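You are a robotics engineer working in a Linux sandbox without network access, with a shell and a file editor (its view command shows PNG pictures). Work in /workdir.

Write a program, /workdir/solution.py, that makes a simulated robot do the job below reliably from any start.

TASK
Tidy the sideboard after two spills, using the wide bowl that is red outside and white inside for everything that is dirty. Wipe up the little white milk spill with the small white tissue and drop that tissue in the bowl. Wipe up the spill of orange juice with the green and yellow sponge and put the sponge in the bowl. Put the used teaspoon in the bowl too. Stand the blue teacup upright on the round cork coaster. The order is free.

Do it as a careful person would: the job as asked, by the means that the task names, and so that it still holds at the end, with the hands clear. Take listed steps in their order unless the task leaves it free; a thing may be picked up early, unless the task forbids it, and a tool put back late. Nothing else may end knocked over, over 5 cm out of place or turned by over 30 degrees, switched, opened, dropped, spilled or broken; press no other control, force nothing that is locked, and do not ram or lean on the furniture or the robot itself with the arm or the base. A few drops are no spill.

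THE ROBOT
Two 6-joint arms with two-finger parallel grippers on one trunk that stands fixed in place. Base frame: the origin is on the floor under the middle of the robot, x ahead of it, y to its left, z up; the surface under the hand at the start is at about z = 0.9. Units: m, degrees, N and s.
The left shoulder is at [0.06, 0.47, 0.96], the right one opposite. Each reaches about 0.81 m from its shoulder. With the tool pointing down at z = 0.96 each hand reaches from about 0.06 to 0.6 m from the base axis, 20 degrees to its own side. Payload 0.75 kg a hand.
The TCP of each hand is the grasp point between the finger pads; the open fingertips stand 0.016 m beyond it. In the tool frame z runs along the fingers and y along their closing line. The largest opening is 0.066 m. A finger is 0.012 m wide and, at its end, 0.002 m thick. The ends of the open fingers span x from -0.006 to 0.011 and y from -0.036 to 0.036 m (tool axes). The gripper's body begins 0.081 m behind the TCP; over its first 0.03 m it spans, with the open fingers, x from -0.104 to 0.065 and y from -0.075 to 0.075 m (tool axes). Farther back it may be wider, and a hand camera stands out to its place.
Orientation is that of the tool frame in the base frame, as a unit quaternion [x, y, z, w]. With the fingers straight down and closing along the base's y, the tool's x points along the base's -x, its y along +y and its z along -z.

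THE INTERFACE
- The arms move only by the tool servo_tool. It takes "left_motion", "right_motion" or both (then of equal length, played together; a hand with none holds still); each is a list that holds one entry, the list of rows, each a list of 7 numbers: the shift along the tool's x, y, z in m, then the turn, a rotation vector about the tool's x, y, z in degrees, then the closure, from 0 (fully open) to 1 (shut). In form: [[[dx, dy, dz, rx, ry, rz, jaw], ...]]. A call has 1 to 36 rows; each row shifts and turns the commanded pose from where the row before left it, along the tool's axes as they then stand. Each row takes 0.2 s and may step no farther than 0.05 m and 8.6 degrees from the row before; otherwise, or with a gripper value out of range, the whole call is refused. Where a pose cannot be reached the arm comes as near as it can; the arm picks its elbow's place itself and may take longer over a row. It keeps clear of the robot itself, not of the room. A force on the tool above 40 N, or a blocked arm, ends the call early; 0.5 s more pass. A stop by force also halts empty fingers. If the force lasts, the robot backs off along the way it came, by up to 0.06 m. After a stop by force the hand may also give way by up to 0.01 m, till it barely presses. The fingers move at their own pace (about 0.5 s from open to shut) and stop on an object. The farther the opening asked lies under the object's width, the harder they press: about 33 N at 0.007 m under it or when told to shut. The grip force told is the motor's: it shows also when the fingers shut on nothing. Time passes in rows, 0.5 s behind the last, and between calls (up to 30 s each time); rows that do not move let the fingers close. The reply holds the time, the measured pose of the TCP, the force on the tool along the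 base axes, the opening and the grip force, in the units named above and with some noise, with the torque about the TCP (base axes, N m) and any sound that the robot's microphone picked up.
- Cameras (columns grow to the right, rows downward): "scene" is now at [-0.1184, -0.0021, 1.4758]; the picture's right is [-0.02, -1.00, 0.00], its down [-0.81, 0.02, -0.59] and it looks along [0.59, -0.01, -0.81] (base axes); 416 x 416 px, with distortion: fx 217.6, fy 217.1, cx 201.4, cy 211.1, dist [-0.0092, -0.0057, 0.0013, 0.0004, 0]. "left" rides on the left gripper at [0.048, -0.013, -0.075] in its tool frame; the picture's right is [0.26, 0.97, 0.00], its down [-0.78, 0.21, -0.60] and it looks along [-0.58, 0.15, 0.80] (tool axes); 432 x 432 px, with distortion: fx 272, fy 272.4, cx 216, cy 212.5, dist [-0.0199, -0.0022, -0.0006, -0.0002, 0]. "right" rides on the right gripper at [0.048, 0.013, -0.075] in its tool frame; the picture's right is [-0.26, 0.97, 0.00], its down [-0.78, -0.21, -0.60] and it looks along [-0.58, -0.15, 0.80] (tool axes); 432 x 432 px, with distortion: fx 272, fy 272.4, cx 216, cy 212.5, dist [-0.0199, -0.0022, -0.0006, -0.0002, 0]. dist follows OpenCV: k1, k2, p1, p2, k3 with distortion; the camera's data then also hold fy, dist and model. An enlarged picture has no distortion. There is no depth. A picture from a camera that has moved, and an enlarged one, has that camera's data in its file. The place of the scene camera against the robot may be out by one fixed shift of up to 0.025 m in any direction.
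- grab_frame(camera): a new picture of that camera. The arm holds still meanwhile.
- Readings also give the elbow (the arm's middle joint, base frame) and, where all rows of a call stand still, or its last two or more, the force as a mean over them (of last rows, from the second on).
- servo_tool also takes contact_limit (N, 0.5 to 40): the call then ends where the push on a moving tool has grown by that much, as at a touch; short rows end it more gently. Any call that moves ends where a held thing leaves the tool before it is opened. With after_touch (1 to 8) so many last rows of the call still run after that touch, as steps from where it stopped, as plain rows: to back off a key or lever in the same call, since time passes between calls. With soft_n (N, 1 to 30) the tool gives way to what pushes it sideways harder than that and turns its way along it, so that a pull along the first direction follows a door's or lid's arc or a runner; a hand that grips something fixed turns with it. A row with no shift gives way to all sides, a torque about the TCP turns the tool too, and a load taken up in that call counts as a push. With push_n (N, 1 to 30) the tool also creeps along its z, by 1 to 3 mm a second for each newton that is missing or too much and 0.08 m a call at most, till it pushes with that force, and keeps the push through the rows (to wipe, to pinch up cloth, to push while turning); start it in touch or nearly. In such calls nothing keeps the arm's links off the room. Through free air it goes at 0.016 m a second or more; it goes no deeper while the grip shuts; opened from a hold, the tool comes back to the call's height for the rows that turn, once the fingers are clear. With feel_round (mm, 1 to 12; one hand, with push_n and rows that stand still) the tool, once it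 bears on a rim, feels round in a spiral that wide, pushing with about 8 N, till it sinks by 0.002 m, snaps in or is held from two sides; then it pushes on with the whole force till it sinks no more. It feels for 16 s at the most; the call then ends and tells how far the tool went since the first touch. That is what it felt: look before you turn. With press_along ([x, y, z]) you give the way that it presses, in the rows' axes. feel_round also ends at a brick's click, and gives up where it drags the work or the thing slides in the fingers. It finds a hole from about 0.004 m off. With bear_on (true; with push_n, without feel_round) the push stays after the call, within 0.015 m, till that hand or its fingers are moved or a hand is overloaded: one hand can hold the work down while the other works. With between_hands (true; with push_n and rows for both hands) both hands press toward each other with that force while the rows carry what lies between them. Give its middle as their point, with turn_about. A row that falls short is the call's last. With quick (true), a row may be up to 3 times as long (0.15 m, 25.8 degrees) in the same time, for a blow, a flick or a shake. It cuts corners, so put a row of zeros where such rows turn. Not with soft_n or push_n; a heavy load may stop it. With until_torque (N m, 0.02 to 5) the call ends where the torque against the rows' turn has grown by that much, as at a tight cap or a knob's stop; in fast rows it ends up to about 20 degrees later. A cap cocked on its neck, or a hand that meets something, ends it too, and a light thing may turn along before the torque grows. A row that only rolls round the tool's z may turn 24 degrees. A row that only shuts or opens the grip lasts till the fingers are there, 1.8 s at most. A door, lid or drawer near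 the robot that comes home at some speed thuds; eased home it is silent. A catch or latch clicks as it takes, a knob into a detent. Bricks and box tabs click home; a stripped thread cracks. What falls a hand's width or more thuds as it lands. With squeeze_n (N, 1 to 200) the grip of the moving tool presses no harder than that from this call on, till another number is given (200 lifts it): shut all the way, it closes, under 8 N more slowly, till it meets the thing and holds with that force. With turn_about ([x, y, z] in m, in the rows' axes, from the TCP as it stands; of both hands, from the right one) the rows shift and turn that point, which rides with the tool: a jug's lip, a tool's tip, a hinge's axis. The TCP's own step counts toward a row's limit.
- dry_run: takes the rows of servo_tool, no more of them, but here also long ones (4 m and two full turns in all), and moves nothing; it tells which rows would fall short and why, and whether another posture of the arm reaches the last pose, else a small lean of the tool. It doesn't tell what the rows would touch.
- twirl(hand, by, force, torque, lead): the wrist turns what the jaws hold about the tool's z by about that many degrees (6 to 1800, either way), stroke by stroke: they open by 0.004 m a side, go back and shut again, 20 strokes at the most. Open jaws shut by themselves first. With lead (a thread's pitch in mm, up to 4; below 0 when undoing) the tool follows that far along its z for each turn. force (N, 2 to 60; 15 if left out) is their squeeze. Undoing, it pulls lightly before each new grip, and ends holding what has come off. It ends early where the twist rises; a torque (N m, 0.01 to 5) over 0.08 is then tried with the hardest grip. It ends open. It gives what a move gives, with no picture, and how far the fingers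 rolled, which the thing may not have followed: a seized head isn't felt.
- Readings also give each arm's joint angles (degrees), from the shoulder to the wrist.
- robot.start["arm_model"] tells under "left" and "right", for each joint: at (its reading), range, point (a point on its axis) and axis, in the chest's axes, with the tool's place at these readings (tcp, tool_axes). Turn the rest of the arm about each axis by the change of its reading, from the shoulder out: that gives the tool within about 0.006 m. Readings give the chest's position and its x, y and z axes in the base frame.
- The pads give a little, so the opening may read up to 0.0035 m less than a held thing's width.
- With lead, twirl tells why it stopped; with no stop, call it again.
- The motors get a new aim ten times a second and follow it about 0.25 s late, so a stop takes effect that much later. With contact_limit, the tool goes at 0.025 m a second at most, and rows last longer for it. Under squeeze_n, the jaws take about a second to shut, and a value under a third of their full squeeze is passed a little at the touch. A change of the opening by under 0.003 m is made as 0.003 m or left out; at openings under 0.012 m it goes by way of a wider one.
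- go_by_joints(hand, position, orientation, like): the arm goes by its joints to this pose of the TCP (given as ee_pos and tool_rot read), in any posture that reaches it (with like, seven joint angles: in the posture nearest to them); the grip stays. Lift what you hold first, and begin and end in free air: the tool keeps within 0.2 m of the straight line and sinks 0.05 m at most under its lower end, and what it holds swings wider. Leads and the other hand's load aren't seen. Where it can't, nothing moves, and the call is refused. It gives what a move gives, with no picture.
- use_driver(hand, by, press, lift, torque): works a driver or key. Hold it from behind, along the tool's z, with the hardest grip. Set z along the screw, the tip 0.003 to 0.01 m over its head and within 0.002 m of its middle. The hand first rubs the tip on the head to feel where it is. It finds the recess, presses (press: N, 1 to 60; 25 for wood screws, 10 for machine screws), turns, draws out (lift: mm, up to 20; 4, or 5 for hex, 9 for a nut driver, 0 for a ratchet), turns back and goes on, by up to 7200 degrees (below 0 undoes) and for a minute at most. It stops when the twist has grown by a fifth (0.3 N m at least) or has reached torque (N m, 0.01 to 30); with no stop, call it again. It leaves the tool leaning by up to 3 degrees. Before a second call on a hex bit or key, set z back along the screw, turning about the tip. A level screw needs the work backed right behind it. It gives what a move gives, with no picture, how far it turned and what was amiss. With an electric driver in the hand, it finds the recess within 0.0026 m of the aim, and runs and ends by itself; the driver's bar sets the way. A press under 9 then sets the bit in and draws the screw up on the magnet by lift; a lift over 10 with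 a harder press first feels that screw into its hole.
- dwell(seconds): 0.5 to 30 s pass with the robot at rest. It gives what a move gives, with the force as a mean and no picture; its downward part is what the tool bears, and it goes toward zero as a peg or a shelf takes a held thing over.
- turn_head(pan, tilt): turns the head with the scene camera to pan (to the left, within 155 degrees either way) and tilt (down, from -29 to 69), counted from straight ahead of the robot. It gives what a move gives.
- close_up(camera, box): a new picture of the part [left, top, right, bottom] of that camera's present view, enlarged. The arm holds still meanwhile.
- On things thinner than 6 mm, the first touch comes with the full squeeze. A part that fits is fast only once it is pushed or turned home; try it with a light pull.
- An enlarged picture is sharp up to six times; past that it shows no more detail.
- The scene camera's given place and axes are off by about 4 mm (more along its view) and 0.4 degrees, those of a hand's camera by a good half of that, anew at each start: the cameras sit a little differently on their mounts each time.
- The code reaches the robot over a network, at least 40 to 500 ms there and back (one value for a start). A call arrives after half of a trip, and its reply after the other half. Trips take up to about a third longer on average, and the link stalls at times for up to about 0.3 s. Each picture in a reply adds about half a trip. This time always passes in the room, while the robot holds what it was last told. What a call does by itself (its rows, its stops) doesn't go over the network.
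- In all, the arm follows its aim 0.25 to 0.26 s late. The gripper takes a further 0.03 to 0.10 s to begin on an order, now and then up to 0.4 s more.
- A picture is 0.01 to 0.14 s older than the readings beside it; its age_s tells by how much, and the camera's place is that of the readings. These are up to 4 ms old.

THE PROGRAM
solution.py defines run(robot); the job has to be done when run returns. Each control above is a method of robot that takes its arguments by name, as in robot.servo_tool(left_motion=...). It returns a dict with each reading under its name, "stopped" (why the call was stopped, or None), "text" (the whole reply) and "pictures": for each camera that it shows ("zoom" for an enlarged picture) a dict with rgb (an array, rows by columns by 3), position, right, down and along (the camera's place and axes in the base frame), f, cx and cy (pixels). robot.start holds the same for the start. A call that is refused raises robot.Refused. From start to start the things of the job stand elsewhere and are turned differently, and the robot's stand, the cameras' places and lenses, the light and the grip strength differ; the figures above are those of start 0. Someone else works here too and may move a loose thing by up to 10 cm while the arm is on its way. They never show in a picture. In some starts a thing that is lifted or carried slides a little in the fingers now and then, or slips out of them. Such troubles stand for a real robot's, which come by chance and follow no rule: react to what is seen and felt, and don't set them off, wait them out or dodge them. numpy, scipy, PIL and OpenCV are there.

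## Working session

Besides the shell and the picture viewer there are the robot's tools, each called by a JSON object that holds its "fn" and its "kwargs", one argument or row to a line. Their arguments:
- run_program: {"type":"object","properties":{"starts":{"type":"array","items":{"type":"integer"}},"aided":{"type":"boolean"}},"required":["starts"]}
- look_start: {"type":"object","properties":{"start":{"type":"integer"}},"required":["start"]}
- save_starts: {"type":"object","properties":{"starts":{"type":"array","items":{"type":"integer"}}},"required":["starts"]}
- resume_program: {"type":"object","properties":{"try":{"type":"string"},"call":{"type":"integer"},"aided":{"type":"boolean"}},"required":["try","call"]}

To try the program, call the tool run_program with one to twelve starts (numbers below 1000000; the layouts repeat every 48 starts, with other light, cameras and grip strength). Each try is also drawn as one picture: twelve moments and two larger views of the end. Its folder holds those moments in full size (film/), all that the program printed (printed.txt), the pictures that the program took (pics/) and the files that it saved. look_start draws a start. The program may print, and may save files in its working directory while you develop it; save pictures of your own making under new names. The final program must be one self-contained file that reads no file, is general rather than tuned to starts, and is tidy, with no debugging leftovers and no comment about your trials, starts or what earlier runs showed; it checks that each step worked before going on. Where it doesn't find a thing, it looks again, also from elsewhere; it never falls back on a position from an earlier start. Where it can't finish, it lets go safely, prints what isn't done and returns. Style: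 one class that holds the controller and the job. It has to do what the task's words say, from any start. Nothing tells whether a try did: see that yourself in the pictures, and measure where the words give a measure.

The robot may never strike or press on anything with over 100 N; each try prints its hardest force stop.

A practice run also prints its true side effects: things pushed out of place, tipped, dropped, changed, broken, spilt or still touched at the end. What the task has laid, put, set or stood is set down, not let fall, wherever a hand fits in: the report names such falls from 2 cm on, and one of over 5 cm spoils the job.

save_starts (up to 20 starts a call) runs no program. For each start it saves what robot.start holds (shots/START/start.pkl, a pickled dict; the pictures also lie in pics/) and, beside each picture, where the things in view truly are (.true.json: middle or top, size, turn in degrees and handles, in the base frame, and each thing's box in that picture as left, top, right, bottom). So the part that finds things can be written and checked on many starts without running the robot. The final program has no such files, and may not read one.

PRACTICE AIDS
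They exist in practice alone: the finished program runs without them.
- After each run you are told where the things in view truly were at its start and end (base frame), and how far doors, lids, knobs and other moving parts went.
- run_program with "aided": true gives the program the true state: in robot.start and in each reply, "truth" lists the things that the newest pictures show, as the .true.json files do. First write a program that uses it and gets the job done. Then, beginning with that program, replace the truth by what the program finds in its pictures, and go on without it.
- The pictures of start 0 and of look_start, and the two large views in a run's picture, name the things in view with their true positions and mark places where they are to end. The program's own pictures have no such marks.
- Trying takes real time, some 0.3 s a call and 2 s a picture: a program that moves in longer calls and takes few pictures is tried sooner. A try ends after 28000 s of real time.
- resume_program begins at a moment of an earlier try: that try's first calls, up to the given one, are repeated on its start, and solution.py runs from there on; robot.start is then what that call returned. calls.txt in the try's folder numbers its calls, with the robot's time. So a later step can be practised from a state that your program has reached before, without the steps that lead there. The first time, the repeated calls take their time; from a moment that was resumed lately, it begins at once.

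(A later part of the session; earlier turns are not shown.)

{"fn": "run_program", "kwargs": {
  "starts": [0,4,5,6,21,22,25,29,32,38],
  "aided": true
}}

```text
start 0: the program ran to its end; ended at 52 s after 31 calls; force stops 0; side effects: sponge was laid on the spill, not wiped over it; picture: runs/011_start0/film.png
truly, at the start (base frame, m): small tissue middle [0.409, -0.133, 0.905], its own corners [[0.348, -0.113, 0.9], [0.39, -0.201, 0.9], [0.475, -0.163, 0.906], [0.429, -0.067, 0.9]], 92% lying open; noodle bowl middle [0.344, 0.038, 0.942], turned 87.0 degrees; teaspoon middle [0.536, 0.386, 0.907], turned -96.0 degrees; sponge middle [0.336, 0.201, 0.916]; teacup middle [0.3, -0.286, 0.931], turned -30.0 degrees; coaster top [0.545, 0.035, 0.906], turned -52.0 degrees; spare vacuum jug middle [0.595, -0.455, 1.067], turned 107.0 degrees; purple towel middle [0.578, -0.618, 1.111], its own corners [[0.589, -0.356, 0.903], [0.48, -0.931, 0.906], [0.689, -0.972, 1.101], [0.701, -0.31, 1.101]], 24% lying open; spare vacuum jug middle [0.595, -0.63, 1.067], turned 107.0 degrees; coaster middle [0.545, 0.035, 0.903], turned -52.0 degrees; spare vacuum jug middle [0.594, -0.805, 1.055], turned 107.0 degrees
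truly, at the end (base frame, m): small tissue middle [0.409, -0.133, 0.905], its own corners [[0.348, -0.113, 0.9], [0.39, -0.201, 0.9], [0.475, -0.163, 0.906], [0.429, -0.067, 0.9]], 92% lying open; noodle bowl middle [0.344, 0.038, 0.942], turned 87.0 degrees; teaspoon middle [0.536, 0.386, 0.907], turned -96.0 degrees; sponge middle [0.336, 0.201, 0.916]; teacup middle [0.3, -0.286, 0.931], turned -30.0 degrees; coaster top [0.545, 0.035, 0.906], turned -52.0 degrees; water jug lid middle [0.552, 0.57, 1.226], turned to -0.0 degrees (shut 0.0, open 80.0); water jug middle [0.532, 0.574, 1.058], turned -11.0 degrees; purple towel middle [0.578, -0.618, 1.111], its own corners [[0.589, -0.356, 0.903], [0.48, -0.931, 0.906], [0.689, -0.972, 1.101], [0.701, -0.31, 1.101]], 24% lying open; spare vacuum jug middle [0.595, -0.63, 1.067], turned 107.0 degrees
truly, parts that move: water jug lid turns from 0 (shut) to 80 (open) degrees: -0 at the start, -0 to -0 on the way, -0 at the end; jug end drawer slides from 0 (shut) to 268 (open) mm: 0 at the start, 0 to 0 on the way, 0 at the end; centre drawer slides from 0 (shut) to 268 (open) mm: 0 at the start, 0 to 0 on the way, 0 at the end

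start 4: the program ran to its end; ended at 45 s after 31 calls; force stops 0; side effects: sponge was laid on the spill, not wiped over it; picture: runs/011_start4/film.png
truly, at the start (base frame, m): small tissue middle [0.409, -0.083, 0.905], its own corners [[0.348, -0.063, 0.9], [0.39, -0.151, 0.9], [0.475, -0.113, 0.906], [0.429, -0.017, 0.9]], 92% lying open; noodle bowl middle [0.414, 0.12, 0.942], turned 179.0 degrees; teaspoon middle [0.506, 0.408, 0.907], turned 180.0 degrees; sponge middle [0.288, 0.275, 0.916]; teacup middle [0.355, -0.223, 0.931], turned 48.0 degrees; coaster top [0.602, 0.206, 0.906], turned -72.0 degrees; purple towel middle [0.578, -0.568, 1.111], its own corners [[0.589, -0.306, 0.903], [0.48, -0.881, 0.906], [0.689, -0.922, 1.101], [0.701, -0.26, 1.101]], 24% lying open; spare vacuum jug middle [0.595, -0.405, 1.067], turned 107.0 degrees; spare vacuum jug middle [0.595, -0.58, 1.067], turned 107.0 degrees; spare vacuum jug middle [0.594, -0.755, 1.055], turned 107.0 degrees; coaster middle [0.602, 0.206, 0.903], turned -72.0 degrees
truly, at the end (base frame, m): small tissue middle [0.409, -0.083, 0.905], its own corners [[0.348, -0.063, 0.9], [0.39, -0.151, 0.9], [0.475, -0.113, 0.906], [0.429, -0.017, 0.9]], 92% lying open; noodle bowl middle [0.414, 0.12, 0.942], turned 179.0 degrees; teaspoon middle [0.506, 0.408, 0.907], turned 180.0 degrees; sponge middle [0.288, 0.275, 0.916]; teacup middle [0.355, -0.223, 0.931], turned 48.0 degrees; coaster top [0.602, 0.206, 0.906], turned -72.0 degrees; water jug lid middle [0.552, 0.62, 1.226], turned to -0.0 degrees (shut 0.0, open 80.0); water jug middle [0.532, 0.624, 1.058], turned -11.0 degrees; purple towel middle [0.578, -0.568, 1.111], its own corners [[0.589, -0.306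, 0.903], [0.48, -0.881, 0.906], [0.689, -0.922, 1.101], [0.701, -0.26, 1.101]], 24% lying open; spare vacuum jug middle [0.595, -0.58, 1.067], turned 107.0 degrees
truly, parts that move: water jug lid turns from 0 (shut) to 80 (open) degrees: -0 at the start, -0 to -0 on the way, -0 at the end; jug end drawer slides from 0 (shut) to 268 (open) mm: 0 at the start, 0 to 0 on the way, 0 at the end; centre drawer slides from 0 (shut) to 268 (open) mm: 0 at the start, 0 to 0 on the way, 0 at the end

start 5: the program ran to its end; ended at 51 s after 31 calls; force stops 0; side effects: sponge was laid on the spill, not wiped over it; picture: runs/011_start5/film.png
truly, at the start (base frame, m): small tissue middle [0.409, -0.283, 0.905], its own corners [[0.348, -0.263, 0.9], [0.39, -0.351, 0.9], [0.475, -0.313, 0.906], [0.429, -0.217, 0.9]], 92% lying open; noodle bowl middle [0.313, -0.104, 0.942], turned -1.0 degrees; teaspoon middle [0.484, 0.173, 0.907], turned -111.0 degrees; sponge middle [0.298, 0.049, 0.916]; teacup middle [0.287, -0.317, 0.931], turned -98.0 degrees; coaster top [0.579, -0.056, 0.906], turned 98.0 degrees; water jug lid middle [0.552, 0.42, 1.226], turned to -0.0 degrees (shut 0.0, open 80.0); water jug middle [0.533, 0.423, 1.058], turned -11.0 degrees; coaster middle [0.579, -0.056, 0.903], turned 98.0 degrees; centre drawer middle [0.404, -0.289, 0.748], slid to 0.0 (shut 0.0, open 0.268)
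truly, at the end (base frame, m): small tissue middle [0.409, -0.283, 0.905], its own corners [[0.348, -0.263, 0.9], [0.39, -0.351, 0.9], [0.475, -0.313, 0.906], [0.429, -0.217, 0.9]], 92% lying open; noodle bowl middle [0.313, -0.104, 0.942], turned -1.0 degrees; teaspoon middle [0.484, 0.173, 0.907], turned -111.0 degrees; sponge middle [0.298, 0.049, 0.916]; teacup middle [0.287, -0.317, 0.931], turned -98.0 degrees; coaster top [0.579, -0.056, 0.906], turned 98.0 degrees; purple towel middle [0.577, -0.768, 1.111], its own corners [[0.589, -0.506, 0.903], [0.48, -1.081, 0.906], [0.689, -1.122, 1.101], [0.701, -0.46, 1.101]], 24% lying open
truly, parts that move: water jug lid turns from 0 (shut) to 80 (open) degrees: -0 at the start, -0 to -0 on the way, -0 at the end; centre drawer slides from 0 (shut) to 268 (open) mm: 0 at the start, 0 to 0 on the way, 0 at the end; jug end drawer slides from 0 (shut) to 268 (open) mm: 0 at the start, 0 to 0 on the way, 0 at the end

start 6: the program ran to its end; ended at 43 s after 31 calls; force stops 0; side effects: sponge was laid on the spill, not wiped over it; picture: runs/011_start6/film.png
truly, at the start (base frame, m): small tissue middle [0.409, 0.017, 0.905], its own corners [[0.348, 0.037, 0.9], [0.39, -0.051, 0.9], [0.475, -0.013, 0.906], [0.429, 0.083, 0.9]], 92% lying open; noodle bowl middle [0.37, 0.19, 0.942], turned -90.0 degrees; teaspoon middle [0.549, 0.35, 0.907], turned -26.0 degrees; sponge middle [0.339, 0.368, 0.916]; teacup middle [0.334, -0.136, 0.931], turned -165.0 degrees; coaster top [0.571, 0.19, 0.906], turned -96.0 degrees; purple towel middle [0.578, -0.468, 1.111], its own corners [[0.589, -0.206, 0.903], [0.48, -0.781, 0.906], [0.689, -0.822, 1.101], [0.701, -0.16, 1.101]],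 24% lying open; spare vacuum jug middle [0.595, -0.48, 1.067], turned 107.0 degrees; spare vacuum jug middle [0.594, -0.655, 1.055], turned 107.0 degrees; coaster middle [0.571, 0.19, 0.903], turned -96.0 degrees; towel end drawer middle [0.404, -0.53, 0.748], slid to 0.0 (shut 0.0, open 0.268)
truly, at the end (base frame, m): small tissue middle [0.409, 0.017, 0.905], its own corners [[0.348, 0.037, 0.9], [0.39, -0.051, 0.9], [0.475, -0.013, 0.906], [0.429, 0.083, 0.9]], 92% lying open; noodle bowl middle [0.37, 0.19, 0.942], turned -90.0 degrees; teaspoon middle [0.549, 0.35, 0.907], turned -26.0 degrees; sponge middle [0.339, 0.368, 0.916]; teacup middle [0.334, -0.136, 0.931], turned -165.0 degrees; coaster top [0.571, 0.19, 0.906], turned -96.0 degrees; water jug lid middle [0.552, 0.72, 1.226], turned to -0.0 degrees (shut 0.0, open 80.0); water jug middle [0.532, 0.724, 1.058], turned -11.0 degrees; wooden serving board middle [0.25, -1.02, 0.909], turned -86.0 degrees
truly, parts that move: towel end drawer slides from 0 (shut) to 268 (open) mm: 0 at the start, 0 to 0 on the way, 0 at the end; water jug lid turns from 0 (shut) to 80 (open) degrees: -0 at the start, -0 to -0 on the way, -0 at the end; jug end drawer slides from 0 (shut) to 268 (open) mm: 0 at the start, 0 to 0 on the way, 0 at the end; centre drawer slides from 0 (shut) to 268 (open) mm: 0 at the start, 0 to 0 on the way, 0 at the end

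start 21: the program ran to its end; ended at 44 s after 31 calls; force stops 0; side effects: sponge was laid on the spill, not wiped over it; picture: runs/011_start21/film.png
truly, at the start (base frame, m): small tissue middle [0.459, -0.133, 0.905], its own corners [[0.398, -0.113, 0.9], [0.44, -0.201, 0.9], [0.525, -0.163, 0.906], [0.479, -0.067, 0.9]], 92% lying open; noodle bowl middle [0.42, 0.04, 0.942], turned -90.0 degrees; teaspoon middle [0.586, 0.357, 0.907], turned 87.0 degrees; sponge middle [0.443, 0.204, 0.916]; teacup middle [0.371, -0.279, 0.931], turned -13.0 degrees; coaster top [0.586, 0.093, 0.906], turned 87.0 degrees; spare vacuum jug middle [0.645, -0.455, 1.067], turned 107.0 degrees; purple towel middle [0.628, -0.618, 1.111], its own corners [[0.639, -0.356, 0.903], [0.53, -0.931, 0.906], [0.739, -0.972, 1.101], [0.751, -0.31, 1.101]], 24% lying open; spare vacuum jug middle [0.645, -0.63, 1.067], turned 107.0 degrees; coaster middle [0.586, 0.093, 0.903], turned 87.0 degrees
truly, at the end (base frame, m): small tissue middle [0.459, -0.133, 0.905], its own corners [[0.398, -0.113, 0.9], [0.44, -0.201, 0.9], [0.525, -0.163, 0.906], [0.479, -0.067, 0.9]], 92% lying open; noodle bowl middle [0.42, 0.04, 0.942], turned -90.0 degrees; teaspoon middle [0.586, 0.357, 0.907], turned 87.0 degrees; sponge middle [0.443, 0.204, 0.916]; teacup middle [0.371, -0.279, 0.931], turned -13.0 degrees; coaster top [0.586, 0.093, 0.906], turned 87.0 degrees; water jug lid middle [0.602, 0.57, 1.226], turned to -0.0 degrees (shut 0.0, open 80.0)
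truly, parts that move: water jug lid turns from 0 (shut) to 80 (open) degrees: -0 at the start, -0 to -0 on the way, -0 at the end; jug end drawer slides from 0 (shut) to 268 (open) mm: 0 at the start, 0 to 0 on the way, 0 at the end; centre drawer slides from 0 (shut) to 268 (open) mm: 0 at the start, 0 to 0 on the way, 0 at the end

start 22: the program ran to its end; ended at 45 s after 31 calls; force stops 0; side effects: sponge was laid on the spill, not wiped over it; picture: runs/011_start22/film.png
truly, at the start (base frame, m): small tissue middle [0.409, -0.283, 0.905], its own corners [[0.348, -0.263, 0.9], [0.39, -0.351, 0.9], [0.475, -0.313, 0.906], [0.429, -0.217, 0.9]], 92% lying open; noodle bowl middle [0.37, -0.115, 0.942], turned 178.0 degrees; teaspoon middle [0.571, 0.066, 0.907], turned 68.0 degrees; sponge middle [0.319, 0.058, 0.916]; teacup middle [0.277, -0.393, 0.931], turned 113.0 degrees; coaster top [0.539, -0.096, 0.906], turned -94.0 degrees; water jug lid middle [0.552, 0.42, 1.226], turned to -0.0 degrees (shut 0.0, open 80.0); water jug middle [0.532, 0.424, 1.058], turned -11.0 degrees; coaster middle [0.539, -0.096, 0.903], turned -94.0 degrees; centre drawer middle [0.404, -0.289, 0.748], slid to 0.0 (shut 0.0, open 0.268)
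truly, at the end (base frame, m): small tissue middle [0.409, -0.283, 0.905], its own corners [[0.348, -0.263, 0.9], [0.39, -0.351, 0.9], [0.475, -0.313, 0.906], [0.429, -0.217, 0.9]], 92% lying open; noodle bowl middle [0.37, -0.115, 0.942], turned 178.0 degrees; teaspoon middle [0.571, 0.066, 0.907], turned 68.0 degrees; sponge middle [0.319, 0.058, 0.916]; teacup middle [0.277, -0.393, 0.931], turned 113.0 degrees; coaster top [0.539, -0.096, 0.906], turned -94.0 degrees; purple towel middle [0.578, -0.768, 1.111], its own corners [[0.589, -0.506, 0.903], [0.48, -1.081, 0.906], [0.689, -1.122, 1.101], [0.701, -0.46, 1.101]], 24% lying open; spare vacuum jug middle [0.595, -0.605, 1.067], turned 107.0 degrees
truly, parts that move: water jug lid turns from 0 (shut) to 80 (open) degrees: -0 at the start, -0 to -0 on the way, -0 at the end; centre drawer slides from 0 (shut) to 268 (open) mm: 0 at the start, 0 to 0 on the way, 0 at the end; jug end drawer slides from 0 (shut) to 268 (open) mm: 0 at the start, 0 to 0 on the way, 0 at the end

start 25: the program ran to its end; ended at 52 s after 31 calls; force stops 0; side effects: sponge was laid on the spill, not wiped over it; picture: runs/011_start25/film.png
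truly, at the start (base frame, m): small tissue middle [0.409, 0.017, 0.905], its own corners [[0.348, 0.037, 0.9], [0.39, -0.051, 0.9], [0.475, -0.013, 0.906], [0.429, 0.083, 0.9]], 92% lying open; noodle bowl middle [0.36, 0.187, 0.942], turned -178.0 degrees; teaspoon middle [0.545, 0.524, 0.907], turned -45.0 degrees; sponge middle [0.344, 0.339, 0.916]; teacup middle [0.281, -0.064, 0.931], turned 82.0 degrees; coaster top [0.622, 0.238, 0.906], turned 84.0 degrees; purple towel middle [0.578, -0.468, 1.111], its own corners [[0.589, -0.206, 0.903], [0.48, -0.781, 0.906], [0.689, -0.822, 1.101], [0.701, -0.16, 1.101]], 24% lying open; spare vacuum jug middle [0.595, -0.48, 1.067], turned 107.0 degrees; spare vacuum jug middle [0.595, -0.305, 1.067], turned 107.0 degrees; spare vacuum jug middle [0.594, -0.655, 1.055], turned 107.0 degrees; water jug middle [0.532, 0.724, 1.058], turned -11.0 degrees; towel end drawer middle [0.404, -0.53, 0.748], slid to 0.0 (shut 0.0, open 0.268); coaster middle [0.622, 0.238, 0.903], turned 84.0 degrees
truly, at the end (base frame, m): small tissue middle [0.409, 0.017, 0.905], its own corners [[0.348, 0.037, 0.9], [0.39, -0.051, 0.9], [0.475, -0.013, 0.906], [0.429, 0.083, 0.9]], 92% lying open; noodle bowl middle [0.36, 0.187, 0.942], turned -178.0 degrees; teaspoon middle [0.545, 0.524, 0.907], turned -45.0 degrees; sponge middle [0.344, 0.339, 0.916]; teacup middle [0.281, -0.064, 0.931], turned 82.0 degrees; coaster top [0.622, 0.238, 0.906], turned 84.0 degrees; water jug lid middle [0.552, 0.72, 1.226], turned to -0.0 degrees (shut 0.0, open 80.0); water jug middle [0.532, 0.724, 1.058], turned -11.0 degrees; spare vacuum jug middle [0.594, -0.655, 1.055], turned 107.0 degrees; wooden serving board middle [0.25, -1.02,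 0.909], turned -86.0 degrees
truly, parts that move: towel end drawer slides from 0 (shut) to 268 (open) mm: 0 at the start, 0 to 0 on the way, 0 at the end; jug end drawer slides from 0 (shut) to 268 (open) mm: 0 at the start, 0 to 0 on the way, 0 at the end; water jug lid turns from 0 (shut) to 80 (open) degrees: -0 at the start, -0 to -0 on the way, -0 at the end; centre drawer slides from 0 (shut) to 268 (open) mm: 0 at the start, 0 to 0 on the way, 0 at the end

start 29: the program ran to its end; ended at 51 s after 31 calls; force stops 0; side effects: sponge was laid on the spill, not wiped over it; picture: runs/011_start29/film.png
truly, at the start (base frame, m): small tissue middle [0.409, -0.133, 0.905], its own corners [[0.348, -0.113, 0.9], [0.39, -0.201, 0.9], [0.475, -0.163, 0.906], [0.429, -0.067, 0.9]], 92% lying open; noodle bowl middle [0.37, 0.04, 0.942], turned -90.0 degrees; teaspoon middle [0.46, 0.205, 0.907], turned 4.0 degrees; sponge middle [0.272, 0.203, 0.916]; teacup middle [0.368, -0.276, 0.931], turned -37.0 degrees; coaster top [0.532, 0.074, 0.906], turned 2.0 degrees; coaster middle [0.532, 0.074, 0.903], turned 2.0 degrees; centre drawer middle [0.404, -0.139, 0.748], slid to 0.0 (shut 0.0, open 0.268)
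truly, at the end (base frame, m): small tissue middle [0.409, -0.133, 0.905], its own corners [[0.348, -0.113, 0.9], [0.39, -0.201, 0.9], [0.475, -0.163, 0.906], [0.429, -0.067, 0.9]], 92% lying open; noodle bowl middle [0.37, 0.04, 0.942], turned -90.0 degrees; teaspoon middle [0.46, 0.205, 0.907], turned 4.0 degrees; sponge middle [0.272, 0.203, 0.916]; teacup middle [0.368, -0.276, 0.931], turned -37.0 degrees; coaster top [0.532, 0.074, 0.906], turned 2.0 degrees; water jug lid middle [0.552, 0.57, 1.226], turned to -0.0 degrees (shut 0.0, open 80.0); water jug middle [0.533, 0.573, 1.058], turned -11.0 degrees; purple towel middle [0.577, -0.618, 1.111], its own corners [[0.589, -0.356, 0.903], [0.48, -0.931, 0.906], [0.689, -0.972, 1.101], [0.701, -0.31, 1.101]], 24% lying open; spare vacuum jug middle [0.595, -0.63, 1.067], turned 107.0 degrees
truly, parts that move: centre drawer slides from 0 (shut) to 268 (open) mm: 0 at the start, 0 to 0 on the way, 0 at the end; water jug lid turns from 0 (shut) to 80 (open) degrees: -0 at the start, -0 to -0 on the way, -0 at the end; jug end drawer slides from 0 (shut) to 268 (open) mm: 0 at the start, 0 to 0 on the way, 0 at the end

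start 32: the program ran to its end; ended at 41 s after 31 calls; force stops 0; side effects: sponge was laid on the spill, not wiped over it; picture: runs/011_start32/film.png
truly, at the start (base frame, m): small tissue middle [0.459, -0.083, 0.905], its own corners [[0.398, -0.063, 0.9], [0.44, -0.151, 0.9], [0.525, -0.113, 0.906], [0.479, -0.017, 0.9]], 92% lying open; noodle bowl middle [0.386, 0.087, 0.942], turned -3.0 degrees; teaspoon middle [0.635, 0.246, 0.907], turned -114.0 degrees; sponge middle [0.431, 0.244, 0.916]; teacup middle [0.357, -0.234, 0.931], turned -146.0 degrees; coaster top [0.596, 0.081, 0.906], turned -63.0 degrees; purple towel middle [0.628, -0.568, 1.111], its own corners [[0.639, -0.306, 0.903], [0.53, -0.881, 0.906], [0.739, -0.922, 1.101], [0.751, -0.26, 1.101]], 24% lying open; spare vacuum jug middle [0.645, -0.405, 1.067], turned 107.0 degrees; spare vacuum jug middle [0.645, -0.58, 1.067], turned 107.0 degrees; coaster middle [0.596, 0.081, 0.903], turned -63.0 degrees
truly, at the end (base frame, m): small tissue middle [0.459, -0.083, 0.905], its own corners [[0.398, -0.063, 0.9], [0.44, -0.151, 0.9], [0.525, -0.113, 0.906], [0.479, -0.017, 0.9]], 92% lying open; noodle bowl middle [0.386, 0.087, 0.942], turned -3.0 degrees; teaspoon middle [0.635, 0.246, 0.907], turned -114.0 degrees; sponge middle [0.431, 0.244, 0.916]; teacup middle [0.357, -0.234, 0.931], turned -146.0 degrees; coaster top [0.596, 0.081, 0.906], turned -63.0 degrees; water jug lid middle [0.602, 0.62, 1.226], turned to -0.0 degrees (shut 0.0, open 80.0); water jug middle [0.582, 0.624, 1.058], turned -11.0 degrees
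truly, parts that move: water jug lid turns from 0 (shut) to 80 (open) degrees: -0 at the start, -0 to -0 on the way, -0 at the end; jug end drawer slides from 0 (shut) to 268 (open) mm: 0 at the start, 0 to 0 on the way, 0 at the end; centre drawer slides from 0 (shut) to 268 (open) mm: 0 at the start, 0 to 0 on the way, 0 at the end

start 38: the program ran to its end; ended at 49 s after 31 calls; force stops 0; side effects: sponge was laid on the spill, not wiped over it; picture: runs/011_start38/film.png
truly, at the start (base frame, m): small tissue middle [0.409, -0.183, 0.905], its own corners [[0.348, -0.163, 0.9], [0.39, -0.251, 0.9], [0.475, -0.213, 0.906], [0.429, -0.117, 0.9]], 92% lying open; noodle bowl middle [0.37, -0.01, 0.942], turned -90.0 degrees; teaspoon middle [0.469, 0.171, 0.907], turned 95.0 degrees; sponge middle [0.295, 0.171, 0.916]; teacup middle [0.386, -0.316, 0.931], turned -88.0 degrees; coaster top [0.597, 0.098, 0.906], turned 63.0 degrees; coaster middle [0.597, 0.098, 0.903], turned 63.0 degrees
truly, at the end (base frame, m): small tissue middle [0.409, -0.183, 0.905], its own corners [[0.348, -0.163, 0.9], [0.39, -0.251, 0.9], [0.475, -0.213, 0.906], [0.429, -0.117, 0.9]], 92% lying open; noodle bowl middle [0.37, -0.01, 0.942], turned -90.0 degrees; teaspoon middle [0.469, 0.171, 0.907], turned 95.0 degrees; sponge middle [0.295, 0.171, 0.916]; teacup middle [0.386, -0.316, 0.931], turned -88.0 degrees; coaster top [0.597, 0.098, 0.906], turned 63.0 degrees; water jug lid middle [0.552, 0.52, 1.226], turned to -0.0 degrees (shut 0.0, open 80.0); purple towel middle [0.577, -0.668, 1.111], its own corners [[0.589, -0.406, 0.903], [0.48, -0.981, 0.906], [0.689, -1.022, 1.101], [0.701, -0.36, 1.101]], 24% lying open; water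 jug middle [0.533, 0.523, 1.058], turned -11.0 degrees; spare vacuum jug middle [0.595, -0.68, 1.067], turned 107.0 degrees
truly, parts that move: water jug lid turns from 0 (shut) to 80 (open) degrees: -0 at the start, -0 to -0 on the way, -0 at the end; jug end drawer slides from 0 (shut) to 268 (open) mm: 0 at the start, 0 to 0 on the way, 0 at the end; centre drawer slides from 0 (shut) to 268 (open) mm: 0 at the start, 0 to 0 on the way, 0 at the end
```

```bash
cd /workdir; ls; ls runs tools exp view; cat exp/base.py; cat tools/geo.py; cat tools/fit.py
```

```text
exp
pics
runs
shots
solution.py
start0
tools
view
exp:
an1.py
an2.py
base.py
e1.py
e2.py
e3.py
e4.py
e5.py
e6.py
e7.py

runs:
002_start1
004_start0
005_start0
005_start3
005_start9
006_start9
007_start9
008_start9
009_start9
010_start9
011_start0
011_start21
011_start22
011_start25
011_start29
011_start32
011_start38
011_start4
011_start5
011_start6

tools:
fit.py
geo.py
montage.py
showlog.py

view:
a.png
b.png
import numpy as np, pickle, cv2
from scipy.spatial.transform import Rotation as Rot, Slerp
np.set_printoptions(suppress=True,linewidth=200)
SH={'left':np.array([0.06,0.47,0.96]),'right':np.array([0.06,-0.47,0.96])}
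DOWN=Rot.from_quat([0,1,0,0])
LOG=open('log.txt','w')
def say(*a): print(*a,file=LOG,flush=True)
def orient(side,p,yaw=0,lean=0,absyaw=None):
    d=np.array(p)-SH[side]; a=np.arctan2(d[1],d[0])
    if absyaw is not None: yaw=(absyaw-np.degrees(a)+90)%180-90
    return Rot.from_euler('z',a)*Rot.from_euler('y',-np.radians(lean))*Rot.from_euler('z',np.radians(yaw))*DOWN
def jac(h,p,R):
    z=R.apply([0,0,1]); W=p-0.2*z; w=W-SH[h]; D=min(np.linalg.norm(w),0.6055)
    n=np.cross([0,0,1],w); n/=np.linalg.norm(n); u=w/np.linalg.norm(w); up=np.cross(u,n)
    a=(0.3059**2-0.3**2+D*D)/(2*D); E=SH[h]+a*u+np.sqrt(0.3059**2-a*a)*up
    f=(W-E)/np.linalg.norm(W-E); k=np.cross(f,z); k/=np.linalg.norm(k)
    ax=[np.array([0,0,1.]),n,n,f,k,z]; pt=[SH[h],SH[h],E,W,W,W]
    return np.array([np.r_[np.cross(a,p-q),a] for a,q in zip(ax,pt)]).T
class B:
    def __init__(s,robot,cal=None):
        s.r=robot; s.st=dict(robot.start); s.jaw={h:0.0 if s.st[h+'_opening']>0.06 else 1.0 for h in SH}; s.log=[]
        s.cal=cal or {h:(np.zeros(3),np.zeros(3)) for h in SH}
        s.cmd={h:s.raw(h) for h in SH}; s.trace=[]
    def up(s,r):
        s.st.update(r); return r
    def raw(s,h): return np.array(s.st[h+'_ee_pos']),Rot.from_quat(s.st[h+'_tool_rot'])
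    def pose(s,h):
        p,R=s.raw(h); return p+np.array(s.cal[h][1])/1000,Rot.from_rotvec(np.radians(s.cal[h][0]))*R
    def lag(s,h):
        p,R=s.raw(h); pc,Rc=s.cmd[h]
        return np.degrees(np.linalg.solve(jac(h,p,R),np.r_[p-pc,(R*Rc.inv()).as_rotvec()]))
    def move(s,h,p=None,R=None,jaw=None,step=0.03,hold=0,rel=True,**kw):
        p0,R0=s.pose(h); p=p0 if p is None else np.array(p,float); R=R0 if R is None else R
        if jaw is not None: s.jaw[h]=jaw
        pc,Rc=s.cmd[h]
        if rel: pe,Re=pc+p-p0,R*R0.inv()*Rc
        else: pe,Re=p-np.array(s.cal[h][1])/1000,Rot.from_rotvec(-np.radians(s.cal[h][0]))*R
        n=int(max(1,np.ceil(np.linalg.norm(pe-pc)/step),np.ceil(np.degrees((Rc.inv()*Re).magnitude())/7)))
        sl=Slerp([0,1],Rot.concatenate([Rc,Re])); rows=[]
        for k in range(n):
            Ra,Rb=sl(k/n),sl((k+1)/n)
            rows.append([*Ra.inv().apply((pe-pc)/n),*np.degrees((Ra.inv()*Rb).as_rotvec()),s.jaw[h]])
        rows+=[[0,0,0,0,0,0,s.jaw[h]]]*hold
        for k in range(0,len(rows),36):
            r=s.rows(h,rows[k:k+36],quiet=True,**kw)
            if r['stopped']: break
        p1,R1=s.pose(h)
        say(h[0],s.st['time'],'aim',p.round(3),'err',((p1-p)*1000).round(1),'lag',s.lag(h).round(2),'F',np.round(s.st[h+'_wrist_force']),'g',s.st[h+'_opening'],s.st[h+'_gripper_force'],s.extra(r))
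        return r
    def extra(s,r): return [l for l in r['text'].split('\n') if not l.startswith(('left_','right_','chest','head','time','left joints','right joints'))] or ''
    def go(s,h,p,R=None,n=2,**kw):
        R=s.pose(h)[1] if R is None else R
        s.move(h,p,R,rel=False,**kw)
        for _ in range(n):
            if np.linalg.norm(s.pose(h)[0]-p)<0.0015: break
            s.move(h,p,R)
    def rows(s,h,rows,quiet=False,**kw):
        r=s.up(s.r.servo_tool(**{h+'_motion':[[[float(x) for x in row] for row in rows]]},**kw)); s.jaw[h]=rows[-1][6]
        pc,Rc=s.cmd[h]
        for row in rows: pc=pc+Rc.apply(row[:3]); Rc=Rc*Rot.from_rotvec(np.radians(row[3:6]))
        s.cmd[h]=(pc,Rc)
        if r['stopped'] or 'push_n' in kw: s.cmd[h]=s.raw(h)
        s.trace.append(dict(h=h,cmd=(pc,Rc.as_quat()),state={k:v for k,v in r.items() if k not in('pictures',)},kw=kw))
        if not quiet: say(h[0],s.st['time'],'at',s.pose(h)[0].round(4),'lag',s.lag(h).round(2),'F',np.round(s.st[h+'_wrist_force']),'g',s.st[h+'_opening'],s.st[h+'_gripper_force'],s.extra(r))
        return r
    def grip(s,h,jaw,**kw): return s.rows(h,[[0,0,0,0,0,0,jaw]]*2,**kw)
    def keep(s,p,r,tag):
        s.log.append(dict(pic=p,state={k:v for k,v in s.st.items() if k not in('pictures','text')},truth=r.get('truth'),tag=tag)); s.T=things(r.get('truth',[]))
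        s.save(); return p
    def grab(s,c,tag=''):
        r=s.r.grab_frame(camera=c); return s.keep(dict(r['pictures'][c],cam=c),r,tag)
    def zoom(s,X,half,tag='',show=None):
        p=s.scene; d=np.array(X)-p['position']; z=d@p['along']
        u,v=p['cx']+p['f']*(d@p['right'])/z,p['cy']+p['f']*(d@p['down'])/z; hh=p['f']*half/z
        b=[int(np.clip(u-hh,0,416-2*hh)),int(np.clip(v-hh,0,416-2*hh))]
        r=s.r.close_up(camera='scene',box=b+[b[0]+int(2*hh),b[1]+int(2*hh)]); p=s.keep(dict(r['pictures']['zoom'],cam='zoom'),r,tag)
        if show: say('  #',tag,{k:v for k,v in s.T.get(show,{}).items() if k in('centre','yaw','tilt','foot_top_z','top_z','lies_open')})
        return p
    def head(s,pan,tilt):
        s.up(s.r.turn_head(pan=pan,tilt=tilt)); s.scene=s.grab('scene'); return s.scene
    def save(s): pickle.dump(s.log,open('log.pkl','wb')); pickle.dump(s.trace,open('trace.pkl','wb'))
def things(lst):
    d={}
    for x in lst:
        if 'centre' in x: d.setdefault(x['name'],x)
    return d
Z=np.array([0,0,1.])
import numpy as np, json, pickle, cv2
from scipy.spatial.transform import Rotation as Rot
from scipy.optimize import least_squares
def cam_R(p): return np.array([p['right'],p['down'],p['along']],float).T
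def project(p,X,R=None,t=None):
    R=cam_R(p) if R is None else R; t=np.array(p['position']) if t is None else t
    d=(np.atleast_2d(X)-t)@R
    x,y=d[:,0]/d[:,2],d[:,1]/d[:,2]
    k1,k2,p1,p2,k3=p.get('dist',[0]*5)
    r2=x*x+y*y; s=1+k1*r2+k2*r2*r2
    xd=x*s+2*p1*x*y+p2*(r2+2*x*x); yd=y*s+p1*(r2+2*y*y)+2*p2*x*y
    return np.c_[p['cx']+p['f']*xd,p['cy']+p.get('fy',p['f'])*yd]
def circle(c,r,z,n=90):
    a=np.linspace(0,2*np.pi,n,endpoint=False)
    return np.c_[c[0]+r*np.cos(a),c[1]+r*np.sin(a),np.full(n,z)]
def load(f):
    p=json.load(open(f+'.json')); p['rgb']=cv2.imread(f+'.png')[:,:,::-1].copy()
    for k in('position','right','down','along'): p[k]=np.array(p[k])
    return p
def things(lst):
    d={}
    for x in lst:
        if 'centre' in x: d.setdefault(x['name'],x)
    return d
def truth_of(i):
    d={}
    for c in ['scene','left','right']:
        for k,v in things(json.load(open(f'/workdir/shots/{i}/pics/000_{c}.true.json'))['things']).items(): d.setdefault(k,v)
    return d
def draw_truth(p,d,scale=2,R=None,t=None):
    im=cv2.resize(p['rgb'][:,:,::-1],None,fx=scale,fy=scale,interpolation=cv2.INTER_CUBIC).copy()
    def poly(X):
        uv=(project(p,X,R,t)+0.5)*scale-0.5
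        cv2.polylines(im,[np.round(uv*16).astype(np.int32)],True,(0,255,255),1,cv2.LINE_AA,4)
    if 'noodle bowl' in d: poly(circle(d['noodle bowl']['centre'],0.0945,0.985))
    if 'coaster' in d: poly(circle(d['coaster']['centre'],0.05,0.906))
    if 'sponge' in d:
        c=np.array(d['sponge']['corners']); c[:,2]=0.932; poly(c)
    if 'teacup' in d:
        y=np.radians(d['teacup']['yaw']); c=np.array(d['teacup']['centre'][:2])-0.013*np.array([np.cos(y),np.sin(y)])
        poly(circle(c,0.043,0.962))
    if 'small tissue' in d: poly(np.array(d['small tissue']['own_corners']))
    if 'teaspoon' in d:
        y=np.radians(d['teaspoon']['yaw']); c=np.array(d['teaspoon']['centre']); e=0.07*np.array([np.cos(y),np.sin(y),0]); poly(np.array([c-e,c+e]))
    return im
from geo import *
from scipy import ndimage as ndi
def rays(p,uv):
    K=np.array([[p['f'],0,p['cx']],[0,p.get('fy',p['f']),p['cy']],[0,0,1]])
    xy=cv2.undistortPoints(np.asarray(uv,float).reshape(-1,1,2),K,np.array(p.get('dist',[0.]*5),float)).reshape(-1,2)
    return np.c_[xy,np.ones(len(xy))]
def hit(R,t,d,z):
    w=d@R.T; s=(z-t[2])/w[:,2]; return t[:2]+w[:,:2]*s[:,None], s
def masks(rgb):
    f=cv2.GaussianBlur(rgb.astype(np.float32),(0,0),0.8); r,g,b=f[...,0],f[...,1],f[...,2]; v=f.max(2); mn=f.min(2)
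    m={}
    m['green']=(g>1.25*r+3)&(g>1.15*b)
    m['blue']=(b>1.5*r+8)&(g>1.25*r)&(b>1.15*g)
    m['white']=(mn>0.62*v)&(v>125)
    m['orange']=(r>105)&(r>1.15*g)&(b<0.75*r)&(b>0.25*r)
    return m
def edge_points(mask,rgb,minarea=60):
    mask=ndi.binary_fill_holes(cv2.morphologyEx(mask.astype(np.uint8),cv2.MORPH_CLOSE,np.ones((3,3),np.uint8)))
    cs,_=cv2.findContours(mask.astype(np.uint8),cv2.RETR_EXTERNAL,cv2.CHAIN_APPROX_NONE)
    out=[]
    F=rgb.astype(np.float32)
    for c in cs:
        if cv2.contourArea(c)<minarea: continue
        c=c[:,0].astype(float); sm=ndi.gaussian_filter1d(c,2.5,axis=0,mode='wrap'); tg=np.roll(sm,-1,0)-np.roll(sm,1,0)
        n=np.c_[-tg[:,1],tg[:,0]]; n/=np.linalg.norm(n,axis=1)[:,None]+1e-9
        ts=np.arange(-4,4.01,0.5); P=sm[:,None]+n[:,None]*ts[None,:,None]
        S=cv2.remap(F,P[...,0].astype(np.float32),P[...,1].astype(np.float32),cv2.INTER_LINEAR,borderMode=cv2.BORDER_REPLICATE)
        a,b=S[:,:2].mean(1),S[:,-2:].mean(1); dv=a-b
        fr=np.clip(np.einsum('nkc,nc->nk',S-b[:,None],dv)/((dv*dv).sum(1)[:,None]+1e-6),0,1)
        q=sm+n*(-4.25+0.5*fr.sum(1))[:,None]
        h,w=mask.shape; ok=(c.min(1)>3)&(c[:,0]<w-4)&(c[:,1]<h-4)
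        finger=(b.max(1)<1.3*b.min(1)+3)&(b.max(1)<70)
        out.append(dict(pts=q[ok&~finger][::2],cen=c.mean(0),area=cv2.contourArea(c.astype(np.float32))))
    return out
def sd_circle(c,r): return lambda X: np.linalg.norm(X-c[:2],axis=1)-r
def sd_rect(c,yaw,a,b,rr):
    def f(X):
        d=(X-c[:2])@np.array([[np.cos(yaw),-np.sin(yaw)],[np.sin(yaw),np.cos(yaw)]]); q=np.abs(d)-[a-rr,b-rr]
        return np.linalg.norm(np.maximum(q,0),axis=1)+np.minimum(q.max(1),0)-rr
    return f
def sd_poly(P):
    lo=P.min(0)-0.1; n=((P.max(0)+0.1-lo)/0.0005).astype(int); im=np.zeros(n[::-1],np.uint8)
    cv2.fillPoly(im,[np.round((P-lo)/0.0005*16).astype(np.int32)],1,8,4)
    D=(ndi.distance_transform_edt(1-im)-ndi.distance_transform_edt(im))*0.0005
    return lambda X: ndi.map_coordinates(D,((X-lo)/0.0005).T[::-1],order=1,mode='nearest')
def marks(T):
    M=[]
    M.append(('bowl','white',0.985,sd_circle(np.array(T['noodle bowl']['centre']),0.0925)))
    M.append(('coaster','orange',0.905,sd_circle(np.array(T['coaster']['centre']),0.05)))
    c=np.array(T['sponge']['corners'])[:,:2]; e=max([c[1]-c[0],c[2]-c[1]],key=np.linalg.norm)
    M.append(('sponge','green',0.930,sd_rect(c.mean(0),np.arctan2(e[1],e[0]),0.046,0.031,0.008)))
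    y=np.radians(T['teacup']['yaw']); c=np.array(T['teacup']['centre'][:2])-0.013*np.array([np.cos(y),np.sin(y)])
    M.append(('cup','white',0.962,sd_circle(c,0.040)))
    return M
def collect(p,M,R,t,gate=0.03):
    ms=masks(p['rgb']); E={k:edge_points(ms[k],p['rgb']) for k in set(m[1] for m in M)}; obs=[]
    for name,col,z,sd in M:
        best=None
        for e in E[col]:
            if len(e['pts'])<12: continue
            d=rays(p,e['pts']); X,s=hit(R,t,d,z)
            if (s<=0).any() or np.median(s)>1.0: continue
            ok=np.abs(sd(X))<gate
            if ok.mean()>0.5 and (best is None or ok.sum()>len(best[0])): best=(d[ok],e['pts'][ok])
        if best: obs.append((name,z,sd,best[0],best[1]))
    return obs
def resid(obs,R,t,f):
    out=[]
    for name,z,sd,d,_ in obs:
        X,s=hit(R,t,d,z); out.append(sd(X)*f/s)
    return np.concatenate(out)
```

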